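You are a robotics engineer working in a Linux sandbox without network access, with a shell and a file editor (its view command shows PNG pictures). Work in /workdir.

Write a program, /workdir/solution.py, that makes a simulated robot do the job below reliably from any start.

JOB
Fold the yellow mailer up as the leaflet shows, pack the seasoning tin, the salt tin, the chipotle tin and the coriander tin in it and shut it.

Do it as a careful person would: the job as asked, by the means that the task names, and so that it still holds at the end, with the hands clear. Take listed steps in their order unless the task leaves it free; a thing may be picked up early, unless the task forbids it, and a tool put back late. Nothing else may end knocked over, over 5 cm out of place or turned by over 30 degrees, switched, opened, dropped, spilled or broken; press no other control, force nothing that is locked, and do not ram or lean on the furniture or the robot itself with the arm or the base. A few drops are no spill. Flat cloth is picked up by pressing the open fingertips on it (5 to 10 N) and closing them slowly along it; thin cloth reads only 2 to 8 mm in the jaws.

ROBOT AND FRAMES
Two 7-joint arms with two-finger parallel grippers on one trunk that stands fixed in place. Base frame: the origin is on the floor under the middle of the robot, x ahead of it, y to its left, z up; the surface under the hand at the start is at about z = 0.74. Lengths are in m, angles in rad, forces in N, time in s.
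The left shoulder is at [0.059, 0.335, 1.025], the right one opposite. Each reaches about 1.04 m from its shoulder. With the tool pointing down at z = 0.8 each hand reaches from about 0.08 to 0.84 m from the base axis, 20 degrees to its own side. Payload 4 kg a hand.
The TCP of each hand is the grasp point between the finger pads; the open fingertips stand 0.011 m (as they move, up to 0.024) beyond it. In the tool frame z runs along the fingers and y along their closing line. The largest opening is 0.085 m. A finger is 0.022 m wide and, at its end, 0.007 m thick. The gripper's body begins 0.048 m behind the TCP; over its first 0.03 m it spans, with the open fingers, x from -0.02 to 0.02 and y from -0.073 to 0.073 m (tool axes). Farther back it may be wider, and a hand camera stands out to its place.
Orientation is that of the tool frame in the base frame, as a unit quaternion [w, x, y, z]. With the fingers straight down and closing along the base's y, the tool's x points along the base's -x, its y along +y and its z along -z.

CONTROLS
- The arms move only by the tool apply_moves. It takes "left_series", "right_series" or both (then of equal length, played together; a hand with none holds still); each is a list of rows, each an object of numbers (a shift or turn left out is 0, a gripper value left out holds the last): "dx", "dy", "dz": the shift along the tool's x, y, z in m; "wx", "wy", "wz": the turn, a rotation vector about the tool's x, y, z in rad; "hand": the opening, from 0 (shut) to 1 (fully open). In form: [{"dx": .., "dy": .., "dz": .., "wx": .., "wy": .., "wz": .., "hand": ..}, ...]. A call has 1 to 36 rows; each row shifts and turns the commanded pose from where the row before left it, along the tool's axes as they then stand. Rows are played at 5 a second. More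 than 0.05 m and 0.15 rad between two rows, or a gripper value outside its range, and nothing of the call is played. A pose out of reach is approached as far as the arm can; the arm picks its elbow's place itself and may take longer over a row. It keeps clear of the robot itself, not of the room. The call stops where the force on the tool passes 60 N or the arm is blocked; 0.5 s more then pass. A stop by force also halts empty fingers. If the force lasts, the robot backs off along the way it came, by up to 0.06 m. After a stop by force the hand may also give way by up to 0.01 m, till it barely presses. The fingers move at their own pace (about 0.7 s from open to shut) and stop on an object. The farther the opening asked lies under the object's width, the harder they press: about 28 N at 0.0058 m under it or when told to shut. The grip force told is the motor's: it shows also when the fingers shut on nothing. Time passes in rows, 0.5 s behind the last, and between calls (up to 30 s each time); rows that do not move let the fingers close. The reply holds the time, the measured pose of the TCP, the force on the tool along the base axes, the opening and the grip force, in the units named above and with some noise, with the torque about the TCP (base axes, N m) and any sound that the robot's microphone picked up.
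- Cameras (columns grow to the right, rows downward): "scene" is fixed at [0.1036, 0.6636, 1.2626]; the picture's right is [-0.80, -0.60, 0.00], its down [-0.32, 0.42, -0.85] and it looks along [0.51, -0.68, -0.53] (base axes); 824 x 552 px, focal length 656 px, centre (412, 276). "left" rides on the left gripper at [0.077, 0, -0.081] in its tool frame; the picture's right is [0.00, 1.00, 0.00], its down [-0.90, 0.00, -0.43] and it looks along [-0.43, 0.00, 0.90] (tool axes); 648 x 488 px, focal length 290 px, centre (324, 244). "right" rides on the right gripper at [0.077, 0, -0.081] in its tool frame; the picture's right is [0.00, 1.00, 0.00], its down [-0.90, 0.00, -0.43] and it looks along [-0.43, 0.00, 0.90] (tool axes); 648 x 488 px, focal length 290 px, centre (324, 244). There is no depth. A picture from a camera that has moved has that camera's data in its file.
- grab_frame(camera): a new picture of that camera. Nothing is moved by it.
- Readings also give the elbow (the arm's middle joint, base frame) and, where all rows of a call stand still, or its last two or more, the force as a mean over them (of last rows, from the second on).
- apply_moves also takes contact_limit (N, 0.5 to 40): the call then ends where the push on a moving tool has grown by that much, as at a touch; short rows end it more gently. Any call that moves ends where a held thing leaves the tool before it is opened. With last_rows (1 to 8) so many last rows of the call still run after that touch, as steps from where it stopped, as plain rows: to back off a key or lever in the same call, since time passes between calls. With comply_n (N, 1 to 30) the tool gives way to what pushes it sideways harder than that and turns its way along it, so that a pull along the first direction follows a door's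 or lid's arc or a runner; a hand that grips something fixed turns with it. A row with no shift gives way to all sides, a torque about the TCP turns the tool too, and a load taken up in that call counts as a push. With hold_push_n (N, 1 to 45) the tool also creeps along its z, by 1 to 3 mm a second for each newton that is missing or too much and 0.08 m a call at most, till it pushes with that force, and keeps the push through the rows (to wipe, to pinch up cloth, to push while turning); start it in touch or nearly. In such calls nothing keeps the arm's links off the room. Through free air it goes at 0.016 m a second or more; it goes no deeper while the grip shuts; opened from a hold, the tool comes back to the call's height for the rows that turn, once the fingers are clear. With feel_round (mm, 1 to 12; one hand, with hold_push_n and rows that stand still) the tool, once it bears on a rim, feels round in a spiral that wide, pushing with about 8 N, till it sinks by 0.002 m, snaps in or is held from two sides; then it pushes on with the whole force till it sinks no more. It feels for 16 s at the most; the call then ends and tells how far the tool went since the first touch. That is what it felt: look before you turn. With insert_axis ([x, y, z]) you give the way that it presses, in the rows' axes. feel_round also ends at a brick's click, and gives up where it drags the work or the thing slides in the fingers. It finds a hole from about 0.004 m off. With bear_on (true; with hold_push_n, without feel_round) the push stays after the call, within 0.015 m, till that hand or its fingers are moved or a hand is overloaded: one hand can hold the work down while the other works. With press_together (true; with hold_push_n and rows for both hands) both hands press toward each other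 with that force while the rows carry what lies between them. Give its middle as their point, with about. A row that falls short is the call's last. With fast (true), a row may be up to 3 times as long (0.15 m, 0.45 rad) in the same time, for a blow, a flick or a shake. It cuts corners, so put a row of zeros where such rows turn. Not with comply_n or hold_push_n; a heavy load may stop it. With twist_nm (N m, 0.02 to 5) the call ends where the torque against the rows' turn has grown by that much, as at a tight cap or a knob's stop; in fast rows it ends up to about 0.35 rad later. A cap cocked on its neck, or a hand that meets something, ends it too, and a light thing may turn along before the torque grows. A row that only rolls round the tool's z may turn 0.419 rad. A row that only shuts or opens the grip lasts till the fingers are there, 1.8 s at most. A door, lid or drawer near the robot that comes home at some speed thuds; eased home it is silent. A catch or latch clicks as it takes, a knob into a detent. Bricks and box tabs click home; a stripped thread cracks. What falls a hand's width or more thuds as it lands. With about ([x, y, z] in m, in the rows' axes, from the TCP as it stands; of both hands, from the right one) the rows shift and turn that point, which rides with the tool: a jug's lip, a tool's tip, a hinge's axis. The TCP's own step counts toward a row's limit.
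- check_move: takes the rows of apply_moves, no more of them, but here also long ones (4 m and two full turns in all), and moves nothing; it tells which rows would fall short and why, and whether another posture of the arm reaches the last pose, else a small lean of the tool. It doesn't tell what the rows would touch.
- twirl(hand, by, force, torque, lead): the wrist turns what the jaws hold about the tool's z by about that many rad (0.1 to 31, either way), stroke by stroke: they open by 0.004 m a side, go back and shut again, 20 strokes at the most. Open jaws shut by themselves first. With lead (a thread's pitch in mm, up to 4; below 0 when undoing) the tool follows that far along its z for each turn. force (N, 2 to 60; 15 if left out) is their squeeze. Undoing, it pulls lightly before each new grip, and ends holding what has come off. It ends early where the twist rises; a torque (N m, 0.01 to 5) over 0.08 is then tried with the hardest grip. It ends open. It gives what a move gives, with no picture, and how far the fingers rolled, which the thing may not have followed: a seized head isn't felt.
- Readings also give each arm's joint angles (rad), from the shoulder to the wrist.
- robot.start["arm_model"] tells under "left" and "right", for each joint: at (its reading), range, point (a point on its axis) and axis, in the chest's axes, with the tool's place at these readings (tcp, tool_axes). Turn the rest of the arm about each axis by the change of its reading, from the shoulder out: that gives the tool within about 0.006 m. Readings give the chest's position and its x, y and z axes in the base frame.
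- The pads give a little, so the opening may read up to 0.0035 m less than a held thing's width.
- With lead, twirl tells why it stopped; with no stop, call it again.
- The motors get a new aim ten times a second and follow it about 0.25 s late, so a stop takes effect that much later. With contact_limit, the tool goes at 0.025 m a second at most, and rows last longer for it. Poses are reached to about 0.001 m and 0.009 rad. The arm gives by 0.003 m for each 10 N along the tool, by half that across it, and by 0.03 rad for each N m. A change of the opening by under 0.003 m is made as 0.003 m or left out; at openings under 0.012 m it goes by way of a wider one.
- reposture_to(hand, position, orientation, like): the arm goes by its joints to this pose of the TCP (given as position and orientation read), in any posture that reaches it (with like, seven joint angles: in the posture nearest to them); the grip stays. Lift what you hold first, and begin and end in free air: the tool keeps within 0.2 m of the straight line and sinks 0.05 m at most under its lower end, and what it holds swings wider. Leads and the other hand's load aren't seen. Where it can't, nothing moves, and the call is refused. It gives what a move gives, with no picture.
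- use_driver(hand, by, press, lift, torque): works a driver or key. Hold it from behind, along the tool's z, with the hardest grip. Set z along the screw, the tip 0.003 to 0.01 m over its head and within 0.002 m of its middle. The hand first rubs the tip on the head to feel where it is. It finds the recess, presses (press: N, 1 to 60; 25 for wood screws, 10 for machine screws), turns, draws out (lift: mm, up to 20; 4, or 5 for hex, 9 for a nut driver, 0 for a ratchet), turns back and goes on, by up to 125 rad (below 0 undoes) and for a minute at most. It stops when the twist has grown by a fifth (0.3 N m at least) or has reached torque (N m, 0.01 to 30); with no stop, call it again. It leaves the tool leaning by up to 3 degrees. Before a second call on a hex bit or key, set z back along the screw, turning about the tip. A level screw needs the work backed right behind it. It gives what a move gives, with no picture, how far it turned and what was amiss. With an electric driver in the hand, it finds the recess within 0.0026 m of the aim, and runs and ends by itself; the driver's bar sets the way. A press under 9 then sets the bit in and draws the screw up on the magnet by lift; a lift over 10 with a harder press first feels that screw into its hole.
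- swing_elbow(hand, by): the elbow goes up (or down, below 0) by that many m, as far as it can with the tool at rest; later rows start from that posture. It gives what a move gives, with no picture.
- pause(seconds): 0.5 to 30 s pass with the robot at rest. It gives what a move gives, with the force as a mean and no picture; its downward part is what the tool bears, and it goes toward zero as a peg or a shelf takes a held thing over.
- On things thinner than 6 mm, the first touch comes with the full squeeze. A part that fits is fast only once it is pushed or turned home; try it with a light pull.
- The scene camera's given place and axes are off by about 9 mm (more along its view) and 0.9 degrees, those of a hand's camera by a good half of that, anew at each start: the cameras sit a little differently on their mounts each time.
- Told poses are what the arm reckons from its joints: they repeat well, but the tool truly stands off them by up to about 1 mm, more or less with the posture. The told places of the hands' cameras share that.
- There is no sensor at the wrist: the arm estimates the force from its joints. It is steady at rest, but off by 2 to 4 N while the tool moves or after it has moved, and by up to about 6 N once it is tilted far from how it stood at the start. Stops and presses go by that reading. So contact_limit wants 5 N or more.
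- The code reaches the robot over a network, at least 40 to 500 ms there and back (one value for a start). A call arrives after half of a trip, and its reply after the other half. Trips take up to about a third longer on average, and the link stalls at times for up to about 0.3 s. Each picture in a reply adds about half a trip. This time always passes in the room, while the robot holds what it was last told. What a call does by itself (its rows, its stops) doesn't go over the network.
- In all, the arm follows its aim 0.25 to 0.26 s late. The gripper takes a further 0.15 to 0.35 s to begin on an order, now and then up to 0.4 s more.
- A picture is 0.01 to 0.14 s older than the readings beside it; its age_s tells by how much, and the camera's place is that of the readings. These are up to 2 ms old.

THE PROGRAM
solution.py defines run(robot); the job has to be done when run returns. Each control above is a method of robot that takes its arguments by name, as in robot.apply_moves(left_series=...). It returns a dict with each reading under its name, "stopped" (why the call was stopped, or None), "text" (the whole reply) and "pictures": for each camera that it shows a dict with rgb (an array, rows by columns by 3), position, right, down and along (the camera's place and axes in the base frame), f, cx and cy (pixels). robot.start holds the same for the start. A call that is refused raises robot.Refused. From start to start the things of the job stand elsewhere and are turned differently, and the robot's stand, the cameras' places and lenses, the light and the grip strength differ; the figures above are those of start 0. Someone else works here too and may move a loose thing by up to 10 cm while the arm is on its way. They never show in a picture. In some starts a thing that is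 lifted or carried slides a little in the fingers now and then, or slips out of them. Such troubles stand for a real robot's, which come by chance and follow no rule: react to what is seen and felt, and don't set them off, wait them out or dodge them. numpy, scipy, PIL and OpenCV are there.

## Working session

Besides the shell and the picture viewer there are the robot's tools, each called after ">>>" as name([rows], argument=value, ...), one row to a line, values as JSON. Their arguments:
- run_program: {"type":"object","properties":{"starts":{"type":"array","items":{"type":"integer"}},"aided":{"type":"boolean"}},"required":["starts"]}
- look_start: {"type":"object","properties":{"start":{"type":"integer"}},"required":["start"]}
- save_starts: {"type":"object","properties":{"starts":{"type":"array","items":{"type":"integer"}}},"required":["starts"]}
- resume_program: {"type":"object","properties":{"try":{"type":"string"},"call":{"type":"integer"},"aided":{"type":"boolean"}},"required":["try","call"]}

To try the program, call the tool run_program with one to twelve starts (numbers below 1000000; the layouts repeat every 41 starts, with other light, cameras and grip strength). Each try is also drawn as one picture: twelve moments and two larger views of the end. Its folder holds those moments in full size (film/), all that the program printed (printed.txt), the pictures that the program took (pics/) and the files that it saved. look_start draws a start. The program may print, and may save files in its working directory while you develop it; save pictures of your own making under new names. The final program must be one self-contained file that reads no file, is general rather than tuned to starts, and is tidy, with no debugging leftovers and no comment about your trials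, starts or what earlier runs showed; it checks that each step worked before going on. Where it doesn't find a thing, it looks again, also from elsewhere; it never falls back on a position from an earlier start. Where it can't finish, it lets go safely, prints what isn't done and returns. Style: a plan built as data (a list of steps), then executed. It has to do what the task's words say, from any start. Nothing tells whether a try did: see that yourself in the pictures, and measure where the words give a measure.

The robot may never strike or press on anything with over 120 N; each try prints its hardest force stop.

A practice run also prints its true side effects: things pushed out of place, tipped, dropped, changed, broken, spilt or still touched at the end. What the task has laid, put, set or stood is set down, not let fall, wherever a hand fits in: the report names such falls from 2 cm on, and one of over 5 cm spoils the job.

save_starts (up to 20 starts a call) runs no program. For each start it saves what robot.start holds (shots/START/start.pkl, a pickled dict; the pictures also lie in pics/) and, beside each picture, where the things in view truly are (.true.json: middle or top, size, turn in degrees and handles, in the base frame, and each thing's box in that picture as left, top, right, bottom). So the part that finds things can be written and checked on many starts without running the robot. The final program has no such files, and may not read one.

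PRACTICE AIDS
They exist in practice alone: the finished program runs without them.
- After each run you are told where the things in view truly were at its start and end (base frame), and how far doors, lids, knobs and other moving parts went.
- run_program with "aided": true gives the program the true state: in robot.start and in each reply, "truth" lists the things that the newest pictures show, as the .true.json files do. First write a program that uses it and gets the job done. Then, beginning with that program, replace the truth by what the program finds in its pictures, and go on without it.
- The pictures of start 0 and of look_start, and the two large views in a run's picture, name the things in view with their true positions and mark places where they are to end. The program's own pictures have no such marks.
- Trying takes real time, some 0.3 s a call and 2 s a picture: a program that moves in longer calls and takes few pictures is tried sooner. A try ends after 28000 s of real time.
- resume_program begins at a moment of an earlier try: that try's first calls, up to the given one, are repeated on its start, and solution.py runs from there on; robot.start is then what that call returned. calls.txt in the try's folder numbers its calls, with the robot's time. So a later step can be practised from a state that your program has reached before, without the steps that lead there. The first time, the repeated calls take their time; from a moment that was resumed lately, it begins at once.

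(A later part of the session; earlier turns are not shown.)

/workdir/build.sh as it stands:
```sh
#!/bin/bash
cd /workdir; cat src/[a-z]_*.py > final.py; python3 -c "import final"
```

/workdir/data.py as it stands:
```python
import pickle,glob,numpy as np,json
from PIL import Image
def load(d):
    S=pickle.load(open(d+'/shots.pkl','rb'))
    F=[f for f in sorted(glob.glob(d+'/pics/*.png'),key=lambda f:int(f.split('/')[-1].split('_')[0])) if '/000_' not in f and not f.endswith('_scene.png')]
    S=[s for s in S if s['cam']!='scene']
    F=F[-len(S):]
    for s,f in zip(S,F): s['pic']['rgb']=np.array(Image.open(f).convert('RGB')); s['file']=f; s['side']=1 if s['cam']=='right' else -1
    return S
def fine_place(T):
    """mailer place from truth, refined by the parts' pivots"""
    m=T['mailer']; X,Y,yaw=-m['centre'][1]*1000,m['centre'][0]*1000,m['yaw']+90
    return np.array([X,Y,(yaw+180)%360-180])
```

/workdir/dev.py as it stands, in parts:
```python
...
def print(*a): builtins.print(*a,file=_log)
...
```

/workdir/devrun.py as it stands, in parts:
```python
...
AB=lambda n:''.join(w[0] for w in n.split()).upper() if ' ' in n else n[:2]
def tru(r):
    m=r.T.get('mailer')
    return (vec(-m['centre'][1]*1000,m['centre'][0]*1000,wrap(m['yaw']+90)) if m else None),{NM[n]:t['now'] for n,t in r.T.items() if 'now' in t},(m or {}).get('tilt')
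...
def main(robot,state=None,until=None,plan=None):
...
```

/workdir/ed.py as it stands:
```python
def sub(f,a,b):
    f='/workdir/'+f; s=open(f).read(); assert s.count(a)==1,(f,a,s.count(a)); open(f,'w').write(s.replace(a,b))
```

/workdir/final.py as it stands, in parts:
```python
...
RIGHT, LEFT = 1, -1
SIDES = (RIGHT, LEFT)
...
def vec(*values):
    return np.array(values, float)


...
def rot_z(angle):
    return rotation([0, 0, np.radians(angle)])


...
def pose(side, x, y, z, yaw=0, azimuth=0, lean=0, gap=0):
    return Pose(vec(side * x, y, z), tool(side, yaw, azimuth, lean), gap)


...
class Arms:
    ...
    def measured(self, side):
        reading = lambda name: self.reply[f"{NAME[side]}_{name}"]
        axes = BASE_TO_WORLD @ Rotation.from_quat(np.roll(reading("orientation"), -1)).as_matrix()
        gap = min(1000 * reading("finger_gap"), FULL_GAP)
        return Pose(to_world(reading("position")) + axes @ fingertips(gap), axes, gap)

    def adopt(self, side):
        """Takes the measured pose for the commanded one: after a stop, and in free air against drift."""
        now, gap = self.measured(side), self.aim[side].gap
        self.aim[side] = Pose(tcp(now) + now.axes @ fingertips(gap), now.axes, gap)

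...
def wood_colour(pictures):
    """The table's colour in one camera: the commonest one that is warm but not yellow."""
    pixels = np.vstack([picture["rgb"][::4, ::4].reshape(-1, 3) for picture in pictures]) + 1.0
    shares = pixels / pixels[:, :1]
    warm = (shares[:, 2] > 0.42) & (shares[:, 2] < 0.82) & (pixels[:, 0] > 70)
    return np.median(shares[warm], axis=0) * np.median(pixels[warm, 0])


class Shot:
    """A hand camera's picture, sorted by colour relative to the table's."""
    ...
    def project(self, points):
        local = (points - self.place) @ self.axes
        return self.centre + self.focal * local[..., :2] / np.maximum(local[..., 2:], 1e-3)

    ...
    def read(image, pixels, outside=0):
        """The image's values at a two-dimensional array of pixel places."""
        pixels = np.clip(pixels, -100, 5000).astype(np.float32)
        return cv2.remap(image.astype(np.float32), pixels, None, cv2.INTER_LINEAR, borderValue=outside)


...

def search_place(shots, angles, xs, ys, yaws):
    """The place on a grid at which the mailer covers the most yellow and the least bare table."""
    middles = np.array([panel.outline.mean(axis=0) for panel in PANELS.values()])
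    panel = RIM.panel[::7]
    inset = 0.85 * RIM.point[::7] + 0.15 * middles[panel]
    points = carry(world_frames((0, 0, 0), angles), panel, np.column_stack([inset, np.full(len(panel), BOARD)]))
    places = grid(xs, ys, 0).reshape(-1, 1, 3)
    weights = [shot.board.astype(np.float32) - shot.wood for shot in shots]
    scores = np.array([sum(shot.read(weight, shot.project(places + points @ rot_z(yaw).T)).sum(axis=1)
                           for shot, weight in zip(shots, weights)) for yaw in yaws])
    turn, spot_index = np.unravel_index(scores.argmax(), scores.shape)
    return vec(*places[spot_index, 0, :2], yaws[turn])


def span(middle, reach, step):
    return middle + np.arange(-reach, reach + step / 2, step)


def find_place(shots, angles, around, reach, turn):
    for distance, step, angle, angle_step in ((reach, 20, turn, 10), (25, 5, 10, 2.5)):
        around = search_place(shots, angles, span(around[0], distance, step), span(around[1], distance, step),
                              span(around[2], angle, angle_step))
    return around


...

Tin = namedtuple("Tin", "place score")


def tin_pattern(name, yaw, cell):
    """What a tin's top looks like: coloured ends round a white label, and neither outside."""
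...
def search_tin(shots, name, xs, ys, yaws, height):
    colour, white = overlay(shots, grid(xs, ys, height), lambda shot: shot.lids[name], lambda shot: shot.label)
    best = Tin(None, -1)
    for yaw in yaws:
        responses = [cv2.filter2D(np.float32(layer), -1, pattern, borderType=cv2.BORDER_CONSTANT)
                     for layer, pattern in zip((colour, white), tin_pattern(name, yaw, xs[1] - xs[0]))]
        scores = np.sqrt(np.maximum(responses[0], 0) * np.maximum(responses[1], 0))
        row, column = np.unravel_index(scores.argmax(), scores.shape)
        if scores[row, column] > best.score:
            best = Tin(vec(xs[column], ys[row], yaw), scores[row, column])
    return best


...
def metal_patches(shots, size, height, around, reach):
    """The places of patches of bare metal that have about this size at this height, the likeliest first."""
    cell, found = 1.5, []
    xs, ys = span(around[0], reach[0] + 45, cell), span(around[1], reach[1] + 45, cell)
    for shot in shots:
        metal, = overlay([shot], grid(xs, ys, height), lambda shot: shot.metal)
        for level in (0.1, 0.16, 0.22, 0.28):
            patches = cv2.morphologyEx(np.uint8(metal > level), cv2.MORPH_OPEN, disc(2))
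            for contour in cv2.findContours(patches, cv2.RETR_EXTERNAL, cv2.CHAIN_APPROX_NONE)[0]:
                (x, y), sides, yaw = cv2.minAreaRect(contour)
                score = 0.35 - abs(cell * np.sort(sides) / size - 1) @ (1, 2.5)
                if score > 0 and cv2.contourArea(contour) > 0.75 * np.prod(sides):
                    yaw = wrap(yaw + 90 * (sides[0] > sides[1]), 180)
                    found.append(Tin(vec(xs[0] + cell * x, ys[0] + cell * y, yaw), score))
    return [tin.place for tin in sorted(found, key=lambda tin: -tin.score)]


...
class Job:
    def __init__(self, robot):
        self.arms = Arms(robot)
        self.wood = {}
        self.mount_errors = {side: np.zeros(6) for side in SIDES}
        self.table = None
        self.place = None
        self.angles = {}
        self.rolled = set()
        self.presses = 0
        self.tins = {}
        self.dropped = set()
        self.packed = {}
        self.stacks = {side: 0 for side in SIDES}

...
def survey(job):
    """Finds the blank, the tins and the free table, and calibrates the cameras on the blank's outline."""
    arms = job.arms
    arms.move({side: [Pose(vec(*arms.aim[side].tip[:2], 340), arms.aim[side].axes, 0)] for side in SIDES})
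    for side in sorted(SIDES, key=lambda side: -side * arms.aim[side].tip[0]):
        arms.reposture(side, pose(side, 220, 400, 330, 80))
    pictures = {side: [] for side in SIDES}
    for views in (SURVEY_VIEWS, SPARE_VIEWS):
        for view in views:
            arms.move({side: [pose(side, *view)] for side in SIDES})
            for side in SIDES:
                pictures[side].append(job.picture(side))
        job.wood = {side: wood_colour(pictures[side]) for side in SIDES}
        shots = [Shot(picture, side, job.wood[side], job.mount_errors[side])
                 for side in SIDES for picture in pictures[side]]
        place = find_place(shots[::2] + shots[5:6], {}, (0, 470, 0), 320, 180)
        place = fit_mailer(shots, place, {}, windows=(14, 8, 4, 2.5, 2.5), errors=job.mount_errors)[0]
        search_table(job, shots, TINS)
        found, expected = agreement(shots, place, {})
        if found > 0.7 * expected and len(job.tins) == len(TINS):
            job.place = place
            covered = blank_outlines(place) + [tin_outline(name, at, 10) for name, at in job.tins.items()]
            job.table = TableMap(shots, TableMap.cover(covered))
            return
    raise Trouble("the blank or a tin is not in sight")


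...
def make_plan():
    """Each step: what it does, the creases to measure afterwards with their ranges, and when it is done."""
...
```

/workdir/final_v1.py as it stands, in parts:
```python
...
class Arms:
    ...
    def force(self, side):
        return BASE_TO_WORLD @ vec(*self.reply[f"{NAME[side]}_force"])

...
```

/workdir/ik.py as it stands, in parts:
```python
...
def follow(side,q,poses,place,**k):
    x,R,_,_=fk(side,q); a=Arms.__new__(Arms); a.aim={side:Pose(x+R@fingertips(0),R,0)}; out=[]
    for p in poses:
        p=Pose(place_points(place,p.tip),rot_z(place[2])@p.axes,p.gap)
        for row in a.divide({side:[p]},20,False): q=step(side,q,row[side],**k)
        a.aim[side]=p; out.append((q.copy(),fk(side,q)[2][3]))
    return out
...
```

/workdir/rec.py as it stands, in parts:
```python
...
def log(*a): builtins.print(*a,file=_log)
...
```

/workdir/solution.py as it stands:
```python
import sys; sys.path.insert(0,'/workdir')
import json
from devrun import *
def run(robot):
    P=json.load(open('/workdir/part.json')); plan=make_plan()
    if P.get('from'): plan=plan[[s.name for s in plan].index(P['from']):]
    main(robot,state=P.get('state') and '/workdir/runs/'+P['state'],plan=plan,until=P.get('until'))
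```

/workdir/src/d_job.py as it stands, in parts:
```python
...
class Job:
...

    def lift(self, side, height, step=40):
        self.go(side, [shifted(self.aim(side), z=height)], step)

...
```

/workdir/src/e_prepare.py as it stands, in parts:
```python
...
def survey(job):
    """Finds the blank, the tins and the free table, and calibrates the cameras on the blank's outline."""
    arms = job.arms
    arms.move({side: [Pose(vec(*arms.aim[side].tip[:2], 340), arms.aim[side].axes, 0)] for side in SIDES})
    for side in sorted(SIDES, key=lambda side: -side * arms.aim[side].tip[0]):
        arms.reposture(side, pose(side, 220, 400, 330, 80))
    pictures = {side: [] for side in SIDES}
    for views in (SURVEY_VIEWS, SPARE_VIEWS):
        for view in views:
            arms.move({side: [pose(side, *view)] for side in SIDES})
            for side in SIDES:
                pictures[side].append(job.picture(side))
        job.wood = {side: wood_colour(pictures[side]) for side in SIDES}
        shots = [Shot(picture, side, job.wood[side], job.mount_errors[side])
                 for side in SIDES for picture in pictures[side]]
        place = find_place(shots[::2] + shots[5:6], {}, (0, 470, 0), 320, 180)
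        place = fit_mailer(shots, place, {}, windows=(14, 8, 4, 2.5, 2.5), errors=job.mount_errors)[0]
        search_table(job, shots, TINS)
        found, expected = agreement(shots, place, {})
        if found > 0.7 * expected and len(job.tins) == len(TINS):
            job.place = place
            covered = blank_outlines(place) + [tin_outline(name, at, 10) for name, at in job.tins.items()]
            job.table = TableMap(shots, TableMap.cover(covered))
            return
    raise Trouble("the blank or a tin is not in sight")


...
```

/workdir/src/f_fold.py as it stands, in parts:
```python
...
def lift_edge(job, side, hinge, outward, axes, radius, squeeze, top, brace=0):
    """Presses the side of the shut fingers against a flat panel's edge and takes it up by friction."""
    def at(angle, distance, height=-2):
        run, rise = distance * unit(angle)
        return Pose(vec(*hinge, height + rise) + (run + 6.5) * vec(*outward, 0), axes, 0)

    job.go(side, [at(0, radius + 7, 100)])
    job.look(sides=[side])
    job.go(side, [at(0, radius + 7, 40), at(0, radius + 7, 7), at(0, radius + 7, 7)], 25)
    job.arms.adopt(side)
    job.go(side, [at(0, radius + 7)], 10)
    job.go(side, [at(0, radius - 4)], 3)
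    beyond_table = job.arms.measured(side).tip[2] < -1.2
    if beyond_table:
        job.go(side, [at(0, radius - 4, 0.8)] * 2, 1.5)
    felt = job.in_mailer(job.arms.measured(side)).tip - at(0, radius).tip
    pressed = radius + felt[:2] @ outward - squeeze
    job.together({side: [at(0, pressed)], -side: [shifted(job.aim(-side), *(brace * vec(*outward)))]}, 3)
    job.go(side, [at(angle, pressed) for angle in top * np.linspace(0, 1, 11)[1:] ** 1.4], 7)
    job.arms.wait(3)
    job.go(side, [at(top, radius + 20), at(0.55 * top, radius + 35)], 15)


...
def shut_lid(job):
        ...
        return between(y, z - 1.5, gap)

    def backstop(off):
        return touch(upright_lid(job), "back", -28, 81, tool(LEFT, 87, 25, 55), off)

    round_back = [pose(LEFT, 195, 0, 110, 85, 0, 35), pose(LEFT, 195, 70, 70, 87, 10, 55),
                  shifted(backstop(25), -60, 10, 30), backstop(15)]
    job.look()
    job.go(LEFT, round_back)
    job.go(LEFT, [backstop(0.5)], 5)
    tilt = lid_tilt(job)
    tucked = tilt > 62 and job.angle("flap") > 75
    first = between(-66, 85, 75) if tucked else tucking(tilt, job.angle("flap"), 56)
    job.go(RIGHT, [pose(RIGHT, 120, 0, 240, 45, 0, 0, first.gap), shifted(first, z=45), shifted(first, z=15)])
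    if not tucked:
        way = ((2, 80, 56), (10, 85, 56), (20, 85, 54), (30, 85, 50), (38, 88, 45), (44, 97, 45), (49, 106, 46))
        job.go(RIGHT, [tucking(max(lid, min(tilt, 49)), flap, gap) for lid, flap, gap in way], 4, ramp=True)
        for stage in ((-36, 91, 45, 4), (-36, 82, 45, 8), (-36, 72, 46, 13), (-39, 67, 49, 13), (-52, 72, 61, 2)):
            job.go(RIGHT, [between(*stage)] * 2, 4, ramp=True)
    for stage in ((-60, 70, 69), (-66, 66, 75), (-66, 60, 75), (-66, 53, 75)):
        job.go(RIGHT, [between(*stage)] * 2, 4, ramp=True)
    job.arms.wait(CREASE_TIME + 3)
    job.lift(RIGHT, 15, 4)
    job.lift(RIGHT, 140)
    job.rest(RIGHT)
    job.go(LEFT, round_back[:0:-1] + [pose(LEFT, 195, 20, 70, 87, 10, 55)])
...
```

View /tmp/v.png

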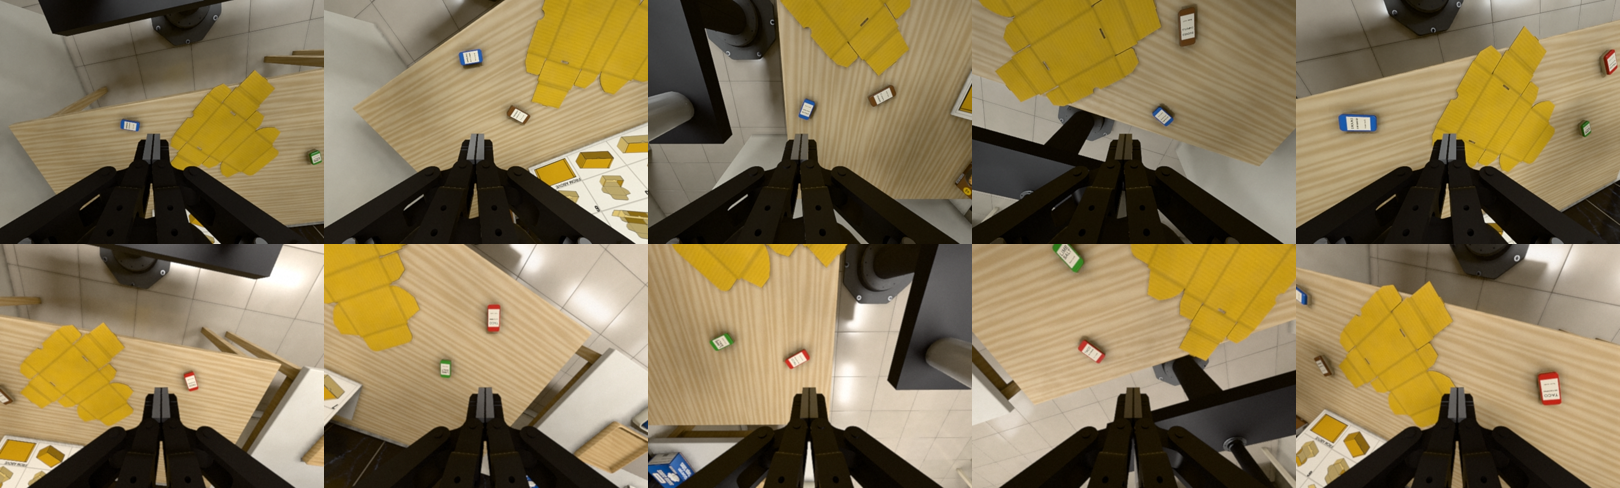

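```bash
cd /workdir && cat > /tmp/e.py <<'E'
from ed import sub
sub('src/c_eyes.py','''def search_place(shots, angles, xs, ys, yaws):
    """The place on a grid at which the mailer covers the most yellow and the least bare table."""
''','''Find = namedtuple("Find", "place score")


def best_first(finds):
    return sorted(finds, key=lambda find: -find.score)


def search_place(shots, angles, xs, ys, yaws):
    """For each yaw, the place on a grid at which the mailer covers the most yellow and the least bare table."""
''')
sub('src/c_eyes.py','''    scores = np.array([sum(shot.read(weight, shot.project(places + points @ rot_z(yaw).T)).sum(axis=1)
                           for shot, weight in zip(shots, weights)) for yaw in yaws])
    turn, spot_index = np.unravel_index(scores.argmax(), scores.shape)
    return vec(*places[spot_index, 0, :2], yaws[turn])
''','''    for yaw in yaws:
        scores = sum(shot.read(weight, shot.project(places + points @ rot_z(yaw).T)).sum(axis=1)
                     for shot, weight in zip(shots, weights))
        yield Find(vec(*places[scores.argmax(), 0, :2], yaw), scores.max())
''')
sub('src/c_eyes.py','''    for distance, step, angle, angle_step in ((reach, 20, turn, 10), (25, 5, 10, 2.5)):
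        around = search_place(shots, angles, span(around[0], distance, step), span(around[1], distance, step),
                              span(around[2], angle, angle_step))
    return around
''','''    """Searches coarsely within a reach and a turn of a place, then finely round the likeliest finds."""
    x, y, yaw = around
    coarse = best_first(search_place(shots, angles, span(x, reach, 20), span(y, reach, 20), span(yaw, turn, 10)))
    fine = [find for (x, y, yaw), _ in coarse[:10]
            for find in search_place(shots, angles, span(x, 25, 5), span(y, 25, 5), span(yaw, 5, 2.5))]
    return best_first(fine)[0].place
''')
sub('src/c_eyes.py','''Tin = namedtuple("Tin", "place score")


''','')
sub('src/c_eyes.py','best = Tin(None, -1)','best = Find(None, -1)')
sub('src/c_eyes.py','best = Tin(vec(xs','best = Find(vec(xs')
sub('src/c_eyes.py','found.append(Tin(','found.append(Find(')
sub('src/c_eyes.py','return [tin.place for tin in sorted(found, key=lambda tin: -tin.score)]','return [find.place for find in best_first(found)]')
sub('src/e_prepare.py','''        job.wood = {side: wood_colour(pictures[side]) for side in SIDES}
''','''        job.wood = {side: wood_colour(pictures[side]) for side in SIDES}
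        job.mount_errors = {side: np.zeros(6) for side in SIDES}
''')
sub('src/d_job.py','self.mount_errors = {side: np.zeros(6) for side in SIDES}','self.mount_errors = {}')
E
PYTHONPATH=. python3 /tmp/e.py && ./build.sh; cat > /tmp/t.py <<'E'
import sys; sys.path.insert(0,'/workdir')
from final import *
import data,time,glob
np.set_printoptions(precision=1,suppress=True,linewidth=200)
for d in sys.argv[1:]:
    S=data.load(d)
    P={s:[x['pic'] for x in S if x['side']==s][:5] for s in SIDES}
    wood={s:wood_colour(P[s]) for s in SIDES}
    shots=[Shot(p,s,wood[s],np.zeros(6)) for s in SIDES for p in P[s]]
    for sh in (shots[::2]+shots[5:6],shots):
        t=time.time()
        c=best_first(search_place(sh,{},span(0,320,20),span(470,320,20),span(0,180,10)))
        f=[best_first(search_place(sh,{},span(x,25,5),span(y,25,5),span(w,5,2.5)))[0] for (x,y,w),_ in c[:10]]
        print(d,round(time.time()-t,1),[(int(a.place[2]),int(a.score),int(b.score)) for a,b in zip(c,f)])
E
python3 /tmp/t.py runs/082_start136; ls -d runs/*/pics | wc -l; for d in runs/*/pics; do n=$(ls $d | wc -l); [ $n -gt 20 ] && echo $d $n; done
```

```text
runs/082_start136 4.3 [(170, 434, 440), (40, 431, 465), (50, 429, 467), (150, 417, 423), (160, 410, 437), (-60, 409, 425), (-70, 408, 424), (-180, 404, 436), (180, 404, 436), (-80, 395, 424)]
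runs/082_start136 8.1 [(40, 692, 765), (50, 683, 765), (170, 678, 693), (150, 647, 658), (-180, 640, 685), (180, 640, 685), (-70, 639, 661), (160, 635, 687), (-60, 623, 648), (-80, 623, 654)]
3
runs/082_start136/pics 42
```

```bash
cd /workdir && sed -i 's/find_place(shots\[::2\] + shots\[5:6\], {}/find_place(shots, {}/' src/e_prepare.py && ./build.sh; for s in 136 144 150; do echo == $s; awk '/pack the coriander/{p=1} p{print}' runs/080_start$s/log.txt | cut -c1-170; done; grep -c "lid merits" runs/06*/log.txt | awk -F: '$2>1'
```

```text
== 136
#420 t=855 1222s pack the coriander tin ok Fr=3 Fl=1 
  look#422 [-10. 511.   4.]   LI=88(97) LT=91(83) RT=91(83)
  look#433 [-10. 512.   4.]   fl=52 LI=88(97) LT=91(83) RT=91(83)
#433 t=886 1273s bend the tuck flap ok Fr=7 Fl=3 
  look#435 [-10. 512.   4.]   LT=91(83) RT=91(83)
  look#445 [ -9. 512.   9.]   LI=88(97) LT=91(83) RI=89(97) RT=91(83) RW=94
#445 t=921 1326s bend the right wing in ok Fr=4 Fl=13 
  look#447 [ -9. 512.   9.]   LT=91(83) RI=89(97) RT=91(83)
  look#457 [ -9. 512.   9.]   LT=91(83) LW=93 RI=89(97) RT=91(83)
#457 t=959 1384s bend the left wing in ok Fr=15 Fl=4 
  look#459 [ -9. 512.   9.]   LT=91(83) RI=89(97) RT=91(83)
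   *** #464 stopped in row 2 (right hand): the held thing left the tool; the commanded pose is now the measured one
  look#481 [ -9. 511.   9.]   LI=88(97) LT=91(83) li=52 RT=91(83)
  lid merits 52.5 52 [(52.5, 52, 399), (80, 90, 889), (85, 90, 910), (87.5, 90, 921), (90, 90, 935), (90, 52, 1063)]
  look#492 [ -9. 511.   9.]   LI=88(97) LT=91(83) RI=89(97) RT=91(83)
  look#494 [ -9. 511.   9.]   LI=88(97) LT=91(83) RI=89(97) RT=91(83)
  look#515 [ -9. 510.  10.]   LI=88(97) LT=91(83) li=92(85) RT=90(83)
  lid merits 90.0 90 [(52.5, 52, 897), (80, 90, 322), (85, 90, 273), (87.5, 90, 265), (90, 90, 264), (90, 52, 550)]
  look#526 [ -9. 510.  10.]   LI=88(97) LT=91(83) RI=89(97) RT=90(83)
#526 t=1104 1579s shut the lid ok Fr=10 Fl=6 
== 144
#415 t=701 1047s pack the coriander tin ok Fr=2 Fl=2 
  look#417 [ -3. 460.   1.]   LI=85(97) LT=94(83) RT=94(83)
  look#428 [ -4. 463.   1.]   fl=52 LT=94(83) RI=85(97) RT=94(83)
#428 t=727 1091s bend the tuck flap ok Fr=6 Fl=3 
  look#430 [ -4. 463.   1.]   LT=94(83) RT=94(83)
  look#440 [ -3. 464.   6.]   LI=85(97) LT=94(83) RI=85(97) RT=94(83) RW=94
#440 t=758 1146s bend the right wing in ok Fr=5 Fl=13 
  look#442 [ -3. 464.   6.]   LT=94(83) RI=85(97) RT=94(83)
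  look#452 [ -3. 465.   6.]   LT=94(83) LW=94 RI=85(97) RT=94(83)
#452 t=791 1199s bend the left wing in ok Fr=16 Fl=5 
  look#454 [ -3. 465.   6.]   LT=94(83) RI=85(97) RT=94(83)
  look#475 [ -3. 469.   6.]   LI=85(97) LT=94(83) li=52 RT=94(83)
  lid merits 52.5 52 [(52.5, 52, 850), (80, 90, 1469), (85, 90, 1495), (87.5, 90, 1500), (90, 90, 1509), (90, 52, 1661)]
  look#486 [ -3. 469.   6.]   LI=85(97) LT=94(83) RI=85(97) RT=94(83)
  look#488 [ -3. 469.   6.]   LI=85(97) LT=94(83) RI=85(97) RT=94(83)
  look#509 [ -3. 468.   7.]   LI=85(97) LT=94(83) li=92(84) RT=94(83)
  lid merits 90.0 90 [(52.5, 52, 1465), (80, 90, 857), (85, 90, 808), (87.5, 90, 803), (90, 90, 802), (90, 52, 1084)]
  look#520 [ -3. 468.   7.]   LI=85(97) LT=94(83) RI=85(97) RT=94(83)
#520 t=917 1378s shut the lid ok Fr=18 Fl=6 
== 150
#414 t=845 1202s pack the coriander tin ok Fr=3 Fl=2 
  look#416 [-11. 464.  -1.]   LI=88(97) LT=91(83) RT=91(83)
  look#427 [-12. 466.  -2.]   fl=51 LI=88(97) LT=91(83) RT=91(83)
#427 t=876 1253s bend the tuck flap ok Fr=7 Fl=3 
  look#429 [-12. 466.  -2.]   LT=91(83) RT=91(83)
  look#439 [-12. 464.   5.] ERR[ 0.4  1.8 -0.2]  LI=88(97) LT=91(83) RT=91(83) RW=94
#439 t=911 1307s bend the right wing in ok Fr=3 Fl=10 
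  look#441 [-12. 464.   5.] ERR[ 2.5  1.7 -0.2]  LT=91(83) RI=88(97) RT=91(83)
  look#451 [-12. 461.   2.] ERR[ 0.8  1.8 -0.4]  LI=88(97) LT=91(83) LW=94 RI=89(97) RT=91(83)
#451 t=949 1365s bend the left wing in ok Fr=12 Fl=3 
  look#453 [-12. 461.   2.] ERR[ 0.9  1.9 -0.3]  LI=88(97) LT=91(83) RI=89(97) RT=91(83)
  look#474 [-11. 463.   2.]   LI=88(97) LT=91(83) li=91(84) RT=91(83)
  lid merits 90.0 90 [(52.5, 52, 952), (80, 90, 339), (85, 90, 283), (87.5, 90, 275), (90, 90, 273), (90, 52, 573)]
  look#485 [-11. 463.   2.] ERR[-0.6  1.8 -0.1]  LI=88(97) LT=91(83) RI=89(97) RT=91(83)
#485 t=1023 1459s shut the lid ok Fr=9 Fl=5 
runs/063_start11/log.txt:4
runs/063_start16/log.txt:4
runs/063_start2/log.txt:4
runs/063_start23/log.txt:4
runs/063_start27/log.txt:4
runs/063_start3/log.txt:4
runs/063_start4/log.txt:4
runs/063_start7/log.txt:4
runs/067_start2/log.txt:2
58:./J run a b [q] = joints log lines. Run 061 (6 starts, 27min): all reach lid; 3/6 flap went outside (front finger retreats too early), lid check false-positive
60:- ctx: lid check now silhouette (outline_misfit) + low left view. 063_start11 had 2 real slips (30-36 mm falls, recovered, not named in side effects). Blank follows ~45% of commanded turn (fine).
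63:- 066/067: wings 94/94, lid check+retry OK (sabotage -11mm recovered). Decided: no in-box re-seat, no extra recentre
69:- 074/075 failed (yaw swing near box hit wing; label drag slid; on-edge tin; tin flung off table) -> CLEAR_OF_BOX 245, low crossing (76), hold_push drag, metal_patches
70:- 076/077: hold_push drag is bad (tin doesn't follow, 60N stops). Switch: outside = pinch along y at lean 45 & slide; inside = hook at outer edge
```

```bash
cd /workdir && cat rec.py | head -60; ./J 080_start144 453 474; echo; ./J 080_start136 458 480 | cut -d' ' -f1-11;  echo; ./J 080_start150 452 473 | cut -d' ' -f1-11
```

```text
"""dev: records every picture with the truth, logs calls"""
import pickle, builtins, numpy as np
_log=open('log.txt' if '/workdir'!=__import__('os').getcwd() else '/tmp/log.txt','w',buffering=1)
def log(*a): builtins.print(*a,file=_log)
NM={'front wall':'front','back wall':'back','tuck flap':'flap','lid':'lid'}
for a in ('left','right'):
    for c,d in (('front ear','front ear'),('back ear','back ear'),('outer wall','outer'),('wall top','top'),('inner wall','inner'),('lid wing','wing')): NM[f'{a} {c}']=f'{a} {d}'
class Rec:
    def __init__(s,r): s.r=r; s.start=r.start; s.Refused=r.Refused; s.n=0; s.T={}; s.label=''; s.shots=[]; s.take(r.start)
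    def take(s,x):
        s.fresh={t['name'].replace('yellow mailer ','').replace('yellow ',''):t for t in x.get('truth',[]) or []}
        s.T.update(s.fresh)
    def __getattr__(s,n):
        f=getattr(s.r,n)
        def g(**kw):
            try: x=f(**kw)
            except s.Refused as e: log('   REFUSED',n,str(e)[:200]); raise
            s.n+=1
            for l in x['text'].split('\n'):
                if any(k in l for k in('heard','stopped in','out of reach','leant')): log(f'   *** #{s.n}',l[:170])
            if n=='grab_frame':
                s.take(x); p=dict(x['pictures'][kw['camera']]); p.pop('rgb')
                s.shots.append(dict(n=s.n,cam=kw['camera'],pic=p,truth=s.fresh,label=s.label,reply={k:v for k,v in x.items() if k not in('pictures','truth')}))
                pickle.dump(s.shots,open('shots.pkl','wb'))
            return x
        return g
455 app r tip [196 466 191] F [-0 -0 -0] l tip [-41 543 31] F [-2 1 1]
456 app r tip [196 466 191] F [-0 0 -0] l tip [-38 528 31] F [0 2 2]
457 app r tip [-32 517 191] F [ 1 -0 -0] l tip [-38 528 31] F [0 2 2]
458 app r tip [-25 446 98] F [ 1 -4 7] l tip [-39 529 31] F [1 3 1]
459 app r tip [-25 447 92] F [-0 -4 2] l tip [-39 529 31] F [0 4 1]
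460 app r tip [-25 447 86] F [ 2 -4 5] l tip [-39 529 31] F [0 5 1]
461 app r tip [-25 448 83] F [ 2 -6 15] l tip [-39 529 31] F [0 6 1]
462 app r tip [-26 448 81] F [ 3 -5 17] l tip [-39 529 31] F [1 5 0]
463 app r tip [-25 441 74] F [-1 -2 3] l tip [-39 528 31] F [-0 2 1]
464 app r tip [-24 438 71] F [-1 -1 4] l tip [-39 528 31] F [-0 2 1]
465 app r tip [-23 436 67] F [-0 -1 2] l tip [-39 528 31] F [-1 1 1]
466 app r tip [-23 436 62] F [-0 0 4] l tip [-39 528 31] F [-1 1 1]
467 app r tip [-24 440 59] F [-0 4 8] l tip [-39 528 31] F [-1 1 1]
469 app r tip [-23 435 68] F [ 0 -1 2] l tip [-39 528 31] F [-1 1 1]
470 app r tip [-23 435 206] F [0 0 1] l tip [-39 528 31] F [-1 1 1]
471 app r tip [200 467 190] F [-0 -1 -2] l tip [-39 528 31] F [-1 2 2]
472 app r tip [199 467 190] F [ 1 0 -1] l tip [-200 466 70] F [-1 0 1]

460 app r tip [190 524 189] F [-2 -1 0]
461 app r tip [190 524 189] F [-2 -1 0]
462 app r tip [-42 561 192] F [-1 -1 0]
463 app r tip [-31 492 100] F [ 0 -3
464 app r tip [-31 492 94] F [-1 -2 2]
465 app r tip [-32 495 92] F [-2 -4 2]
466 app r tip [-32 495 86] F [-1 -2 4]
467 app r tip [-32 498 79] F [ 1 -1
468 app r tip [-32 495 76] F [ 1 -2
469 app r tip [-31 490 76] F [-1 0 5]
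470 app r tip [-30 486 72] F [-1 -2 5]
471 app r tip [-30 483 68] F [-0 1 4]
472 app r tip [-30 484 63] F [-1 -0 5]
473 app r tip [-31 487 60] F [-1 3 10]
475 app r tip [-30 482 69] F [-2 1 2]
476 app r tip [-30 481 208] F [ 1 -1
477 app r tip [191 525 190] F [-1 -1 1]
478 app r tip [192 525 190] F [-0 -2 1]

454 app r tip [192 462 189] F [-2 -1 0]
455 app r tip [192 462 189] F [-2 -1 0]
456 app r tip [-37 515 191] F [-2 -1 2]
457 app r tip [-36 444 97] F [-2 -5 5]
458 app r tip [-36 446 92] F [-1 -4 4]
459 app r tip [-36 446 85] F [-2 -5 5]
460 app r tip [-36 446 77] F [-1 -4 2]
461 app r tip [-36 446 74] F [-1 -2 4]
462 app r tip [-36 441 75] F [-2 -1 4]
463 app r tip [-36 437 71] F [-2 -0 4]
464 app r tip [-35 435 67] F [-2 -0 4]
465 app r tip [-35 435 62] F [-1 -1 5]
466 app r tip [-35 437 57] F [-1 1 9]
468 app r tip [-34 434 67] F [-2 -1 0]
469 app r tip [-35 434 208] F [-1 -0 -1]
470 app r tip [190 448 190] F [-3 -0 -0]
471 app r tip [190 448 190] F [-2 -0 0]
```

```bash
cd /workdir && cat > stub_lid.py <<'E'
import sys; sys.path.insert(0,'/workdir')
import json
from devrun import *
def run(robot):
    Q=json.load(open('/workdir/par.json')); P=Q.pop(0); json.dump(Q,open('/workdir/par.json','w'))
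    go=Job.go
    def go2(job,side,poses,step=40,**kw):
        go(job,side,poses,step,**kw)
        if side==RIGHT and step==4:
            r=job.arms.robot; r.grab_frame(camera='scene'); p,a,t=tru(r)
            m=job.arms.measured(RIGHT); f=m.tip+m.axes[:,1]*m.gap/2*np.sign(-m.axes[1,1]); b=2*m.tip-f
            c=lambda n:vec(-r.T[n]['centre'][1]*1000,r.T[n]['centre'][0]*1000,0)
            o=(c('left wall top')+c('right wall top'))/2
            L=lambda q:(rot_z(-job.place[2])@(q-o))[1:].round()
            log(f' {r.n} front',L(f),'rear',L(b),'F',job.arms.force(RIGHT).round(),{AB(n):round(a[n]) for n in('lid','flap','front','back','left wing','right wing')},o[:2])
    Job.go=go2
    main(robot,state='/workdir/runs/'+P['state'],plan=[make_plan()[-1]._replace(tries=1)])
E
cp stub_lid.py solution.py; echo '[{"state":"080_start144/state_452.pkl"},{"state":"080_start136/state_457.pkl"}]' > par.json
```

```text
(no output)
```

>>> resume_program(try="080_start144", call=452, aided=true)

```text
start 144: the program ran to its end; ended at 859 s after 45 calls; force stops 0; side effects: none; picture: runs/083_start144/film.png
truly, at the start (base frame, m): yellow mailer middle [0.379, 0.004, 0.741], turned -96.0 degrees; seasoning tin middle [0.28, 0.157, 0.749], turned -41.0 degrees; yellow mailer inside top [0.383, 0.004, 0.743], turned -96.0 degrees; salt tin middle [0.543, 0.194, 0.749], turned -37.0 degrees; chipotle tin middle [0.502, -0.299, 0.749], turned -99.0 degrees; coriander tin middle [0.562, -0.433, 0.749], turned 160.0 degrees; yellow mailer right inner wall middle [0.36, -0.176, 0.741], turned to -0.0 degrees (shut 90.0, open 0.0); yellow mailer right back ear middle [0.447, -0.111, 0.741], turned to 0.0 degrees (shut 90.0, open 0.0); yellow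 mailer right lid wing middle [0.528, -0.111, 0.741], turned to 0.0 degrees (shut 90.0, open 0.0); yellow mailer right wall top middle [0.363, -0.145, 0.741], turned to -0.0 degrees (shut 90.0, open 0.0); yellow mailer right outer wall middle [0.367, -0.113, 0.741], turned to -0.0 degrees (shut 90.0, open 0.0); yellow mailer left back ear middle [0.47, 0.102, 0.741], turned to 0.0 degrees (shut 90.0, open 0.0); yellow mailer left outer wall middle [0.392, 0.121, 0.741], turned to -0.0 degrees (shut 90.0, open 0.0); yellow mailer left wall top middle [0.396, 0.153, 0.741], turned to -0.0 degrees (shut 90.0, open 0.0); yellow mailer back wall middle [0.46, -0.005, 0.741], turned to -0.0 degrees (shut 90.0, open 0.0); yellow mailer left lid wing middle [0.549, 0.084, 0.741], turned to 0.0 degrees (shut 90.0, open 0.0)
truly, at the end (base frame, m): yellow mailer left wall top middle [0.458, 0.088, 0.799], turned to 94.1 degrees (shut 90.0, open 0.0); yellow mailer right wall top middle [0.477, -0.081, 0.799], turned to 93.9 degrees (shut 90.0, open 0.0); yellow mailer left outer wall middle [0.457, 0.091, 0.771], turned to 89.5 degrees (shut 90.0, open 0.0); yellow mailer right outer wall middle [0.477, -0.085, 0.771], turned to 89.5 degrees (shut 90.0, open 0.0); yellow mailer left lid wing middle [0.46, 0.079, 0.776], turned to 93.5 degrees (shut 90.0, open 0.0); yellow mailer left inner wall middle [0.458, 0.084, 0.771], turned to 85.2 degrees (shut 90.0, open 0.0); yellow mailer right lid wing middle [0.477, -0.072, 0.776], turned to 94.0 degrees (shut 90.0, open 0.0); yellow mailer right inner wall middle [0.476, -0.078, 0.771], turned to 85.3 degrees (shut 90.0, open 0.0); yellow mailer lid middle [0.468, 0.003, 0.797], turned to 91.5 degrees (shut 90.0, open 0.0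); yellow mailer front wall middle [0.416, -0.002, 0.77], turned to 89.3 degrees (shut 90.0, open 0.0); yellow mailer tuck flap middle [0.419, -0.002, 0.769], turned to 88.0 degrees (shut 90.0, open 0.0); yellow mailer back wall middle [0.518, 0.009, 0.771], turned to 91.2 degrees (shut 90.0, open 0.0); leaflet middle [0.764, 0.014, 0.873], turned -91.0 degrees
truly, parts that move: yellow mailer right inner wall turns from 90 (shut) to 0 (open) degrees: -0 at the start, -0 to 109.2 on the way, 85.3 at the end; yellow mailer right back ear turns from 90 (shut) to 0 (open) degrees: 0 at the start, -30 to 146 on the way, 89.5 at the end; yellow mailer right lid wing turns from 90 (shut) to 0 (open) degrees: 0 at the start, -5.7 to 122.3 on the way, 94 at the end; yellow mailer right wall top turns from 90 (shut) to 0 (open) degrees: -0 at the start, -1 to 99 on the way, 93.9 at the end; yellow mailer right outer wall turns from 90 (shut) to 0 (open) degrees: -0 at the start, -0 to 90.4 on the way, 89.5 at the end; yellow mailer left back ear turns from 90 (shut) to 0 (open) degrees: 0 at the start, -30 to 148.5 on the way, 89.5 at the end; yellow mailer left outer wall turns from 90 (shut) to 0 (open) degrees: -0 at the start, -0 to 90.4 on the way, 89.5 at the end; yellow mailer left wall top turns from 90 (shut) to 0 (open) degrees: -0 at the start, -0.6 to 98.5 on the way, 94.1 at the end
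```

>>> resume_program(try="080_start136", call=457, aided=true)

```text
start 136: the program ran to its end; ended at 1043 s after 45 calls; force stops 0; side effects: none; picture: runs/084_start136/film.png
truly, at the start (base frame, m): yellow mailer middle [0.526, -0.062, 0.741], turned -45.0 degrees; seasoning tin middle [0.487, 0.344, 0.749], turned -60.0 degrees; yellow mailer inside top [0.529, -0.059, 0.743], turned -45.0 degrees; salt tin middle [0.694, 0.291, 0.749], turned -67.0 degrees; chipotle tin middle [0.658, -0.295, 0.749], turned 121.0 degrees; coriander tin middle [0.445, -0.335, 0.749], turned 159.0 degrees; yellow mailer left lid wing middle [0.569, 0.121, 0.741], turned to 0.0 degrees (shut 90.0, open 0.0); yellow mailer right front ear middle [0.546, -0.193, 0.741], turned to -0.0 degrees (shut 90.0, open 0.0); yellow mailer tuck flap middle [0.692, 0.105, 0.741], turned to -0.0 degrees (shut 90.0, open 0.0); yellow mailer left back ear middle [0.506, 0.07, 0.741], turned to 0.0 degrees (shut 90.0, open 0.0); yellow mailer front wall middle [0.47, -0.119, 0.741], turned to 0.0 degrees (shut 90.0, open 0.0); yellow mailer lid middle [0.639, 0.051, 0.741], turned to -0.0 degrees (shut 90.0, open 0.0); yellow mailer right outer wall middle [0.609, -0.145, 0.741], turned to -0.0 degrees (shut 90.0, open 0.0); yellow mailer right wall top middle [0.632, -0.167, 0.741], turned to -0.0 degrees (shut 90.0, open 0.0); yellow mailer right inner wall middle [0.655, -0.19, 0.741], turned to -0.0 degrees (shut 90.0, open 0.0); yellow mailer left inner wall middle [0.397, 0.066, 0.741], turned to -0.0 degrees (shut 90.0, open 0.0)
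truly, at the end (base frame, m): yellow mailer left wall top middle [0.5, 0.094, 0.799], turned to 91.2 degrees (shut 90.0, open 0.0); yellow mailer right wall top middle [0.526, -0.075, 0.799], turned to 90.5 degrees (shut 90.0, open 0.0); yellow mailer left outer wall middle [0.499, 0.097, 0.771], turned to 89.5 degrees (shut 90.0, open 0.0); yellow mailer right outer wall middle [0.527, -0.078, 0.771], turned to 89.5 degrees (shut 90.0, open 0.0); yellow mailer left lid wing middle [0.502, 0.084, 0.776], turned to 93.2 degrees (shut 90.0, open 0.0); yellow mailer left inner wall middle [0.5, 0.09, 0.771], turned to 88.1 degrees (shut 90.0, open 0.0); yellow mailer right lid wing middle [0.526, -0.065, 0.776], turned to 93.8 degrees (shut 90.0, open 0.0); yellow mailer right inner wall middle [0.526, -0.071, 0.771], turned to 88.7 degrees (shut 90.0, open 0.0); yellow mailer lid middle [0.513, 0.009, 0.797], turned to 91.5 degrees (shut 90.0, open 0.0); yellow mailer front wall middle [0.462, 0.001, 0.77], turned to 89.3 degrees (shut 90.0, open 0.0); yellow mailer tuck flap middle [0.465, 0.002, 0.769], turned to 88.0 degrees (shut 90.0, open 0.0); yellow mailer back wall middle [0.563, 0.017, 0.771], turned to 91.2 degrees (shut 90.0, open 0.0)
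truly, parts that move: yellow mailer left lid wing turns from 90 (shut) to 0 (open) degrees: 0 at the start, 0 to 114.7 on the way, 93.2 at the end; yellow mailer right front ear turns from 90 (shut) to 0 (open) degrees: -0 at the start, -27.8 to 146.8 on the way, 89.4 at the end; yellow mailer tuck flap turns from 90 (shut) to 0 (open) degrees: -0 at the start, -0 to 122.8 on the way, 88 at the end; yellow mailer left back ear turns from 90 (shut) to 0 (open) degrees: 0 at the start, -28.8 to 146 on the way, 89.5 at the end; yellow mailer front wall turns from 90 (shut) to 0 (open) degrees: 0 at the start, 0 to 148.4 on the way, 89.3 at the end; yellow mailer lid turns from 90 (shut) to 0 (open) degrees: -0 at the start, -0 to 91.5 on the way, 91.5 at the end; yellow mailer right outer wall turns from 90 (shut) to 0 (open) degrees: -0 at the start, -0.1 to 90.4 on the way, 89.5 at the end; yellow mailer right wall top turns from 90 (shut) to 0 (open) degrees: -0 at the start, -0.9 to 98 on the way, 90.5 at the end
```

```bash
cd /workdir && cat runs/083*/log.txt runs/084*/log.txt | grep -v "merits" | sed "s/\. / /g; s/\.\]/]/g; s/  */ /g; s/'//g" | cut -c1-150
```

```text
 look#454 [ -3 465 6] fl=52 LFE=89 LO=90 LT=94(83) LW=94 RFE=89 RI=85(97) RO=90 RT=94(83) RW=94
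 459 front [-43 99] rear [ 3 99] F [-0 -3 7] {li: 50, fl: 94, fr: 90, ba: 91, LW: 94, RW: 94} [ -4 468]
 461 front [-42 91] rear [ 3 94] F [ 0 -4 2] {li: 54, fl: 101, fr: 90, ba: 91, LW: 94, RW: 94} [ -3.5 469 ]
 463 front [-43 82] rear [ 3 88] F [ 2 -4 5] {li: 59, fl: 106, fr: 90, ba: 91, LW: 94, RW: 94} [ -3.5 469 ]
 465 front [-42 72] rear [ 3 83] F [ 1 -4 3] {li: 65, fl: 110, fr: 90, ba: 91, LW: 94, RW: 94} [ -3.5 469 ]
 467 front [-45 68] rear [ 4 79] F [ 1 -3 5] {li: 68, fl: 104, fr: 90, ba: 91, LW: 94, RW: 94} [ -3.5 469 ]
 469 front [-53 73] rear [ 9 76] F [0 1 4] {li: 68, fl: 104, fr: 89, ba: 91, LW: 94, RW: 94} [ -3.5 467.5]
 471 front [-61 71] rear [ 8 71] F [0 1 4] {li: 75, fl: 101, fr: 89, ba: 91, LW: 94, RW: 94} [ -3.5 467.5]
 473 front [-68 67] rear [ 8 67] F [0 1 5] {li: 80, fl: 98, fr: 89, ba: 91, LW: 94, RW: 94} [ -3.5 467.5]
 475 front [-68 61] rear [ 7 62] F [-0 -0 5] {li: 88, fl: 92, fr: 89, ba: 91, LW: 94, RW: 94} [ -3.5 467.5]
 477 front [-66 56] rear [11 57] F [1 1 7] {li: 92, fl: 88, fr: 89, ba: 91, LW: 94, RW: 94} [ -3.5 467.5]
 480 front [-68 67] rear [ 8 67] F [ 0 1 -0] {li: 92, fl: 88, fr: 89, ba: 91, LW: 94, RW: 94} [ -3.5 467.5]
 look#486 [ -3 467 6] ba=91 fl=88 fr=89 LI=85(97) LT=94(83) li=92(84) RI=85(97) RT=94(83)
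 look#497 [ -3 467 6] LI=85(97) LT=94(83) RI=85(97) RT=94(83)
#497 t=859 111s shut the lid ok Fr=8 Fl=4 
 look#459 [ -9 512 9] fl=52 LFE=89 LO=90 LT=91(83) LW=93 RFE=89 RI=89(97) RO=90 RT=91(83) RW=94
 464 front [-46 100] rear [ 10 100] F [-2 -3 2] {li: 48, fl: 100, fr: 90, ba: 91, LW: 93, RW: 94} [ -9 514]
 466 front [-39 92] rear [ 6 95] F [-2 -4 3] {li: 50, fl: 109, fr: 90, ba: 91, LW: 93, RW: 94} [ -9.5 514.5]
 468 front [-39 84] rear [ 5 90] F [-0 -4 4] {li: 55, fl: 112, fr: 90, ba: 91, LW: 93, RW: 94} [ -9.5 514.5]
 470 front [-35 75] rear [ 9 86] F [ 0 -1 4] {li: 56, fl: 123, fr: 90, ba: 91, LW: 93, RW: 94} [ -9 513.5]
 472 front [-39 72] rear [ 9 83] F [ 1 -3 7] {li: 58, fl: 116, fr: 90, ba: 91, LW: 93, RW: 94} [ -9.5 513.5]
 474 front [-51 76] rear [10 79] F [-2 -1 5] {li: 63, fl: 105, fr: 89, ba: 91, LW: 93, RW: 94} [ -9.5 513 ]
 476 front [-59 74] rear [11 75] F [-0 1 4] {li: 68, fl: 104, fr: 89, ba: 91, LW: 93, RW: 94} [ -9.5 513 ]
 478 front [-65 70] rear [11 71] F [-1 -0 4] {li: 72, fl: 102, fr: 89, ba: 91, LW: 93, RW: 94} [ -9.5 513 ]
 480 front [-66 64] rear [10 64] F [-0 -0 5] {li: 82, fl: 97, fr: 89, ba: 91, LW: 93, RW: 94} [ -9.5 513 ]
 482 front [-65 57] rear [11 58] F [-1 0 5] {li: 92, fl: 88, fr: 89, ba: 91, LW: 93, RW: 94} [ -9.5 513 ]
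 485 front [-67 70] rear [ 9 70] F [-1 -2 -1] {li: 92, fl: 88, fr: 89, ba: 91, LW: 93, RW: 94} [ -9.5 513 ]
 look#491 [ -9 513 9] ba=91 fl=88 fr=89 LI=88(97) LT=91(83) li=92(87) RI=89(97) RT=90(83)
 look#502 [ -9 513 9] LI=88(97) LT=91(83) RI=89(97) RT=90(83)
#502 t=1042 137s shut the lid ok Fr=7 Fl=5 
```

```bash
cd /workdir && cat > /tmp/e.py <<'E'
from ed import sub
sub('src/d_job.py','''    def lift(self, side, height, step=40):''','''    def arrive(self, side, poses, step=40):
        """Goes to a pose in free air and takes out the drift of the way, for a precise move to follow."""
        self.go(side, poses + poses[-1:], step)
        self.arms.adopt(side)

    def lift(self, side, height, step=40):''')
sub('src/f_fold.py','''    job.go(side, [at(0, radius + 7, 40), at(0, radius + 7, 7), at(0, radius + 7, 7)], 25)
    job.arms.adopt(side)
''','''    job.arrive(side, [at(0, radius + 7, 40), at(0, radius + 7, 7)], 25)
''')
sub('src/f_fold.py','job.go(LEFT, round_back)\n','job.arrive(LEFT, round_back)\n')
sub('src/f_fold.py','job.go(RIGHT, [pose(RIGHT, 120, 0, 240','job.arrive(RIGHT, [pose(RIGHT, 120, 0, 240')
sub('src/f_fold.py','''((-36, 91, 45, 4), (-36, 82, 45, 8), (-36, 72, 46, 13), (-39, 67, 49, 13), (-52, 72, 61, 2)):''','''((-34, 91, 45, 4), (-33.5, 82, 45, 8), (-35, 72, 46, 13),
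                      (-39, 67, 49, 13), (-42, 64, 52, 12), (-52, 72, 61, 2)):''')
E
PYTHONPATH=. python3 /tmp/e.py && ./build.sh; ls runs/080_start{123,127,147}/state_* | sort -t_ -k2,2 -k3n | awk -F/ '{a[$2]=a[$2]" "$3} END{for(k in a){n=split(a[k],b," "); print k,b[n-1]}}'; echo '[{"state":"080_start144/state_452.pkl"},{"state":"080_start136/state_457.pkl"}]' > par.json
```

```text
080_start147 state_537.pkl
080_start123 state_452.pkl
080_start127 state_494.pkl
```

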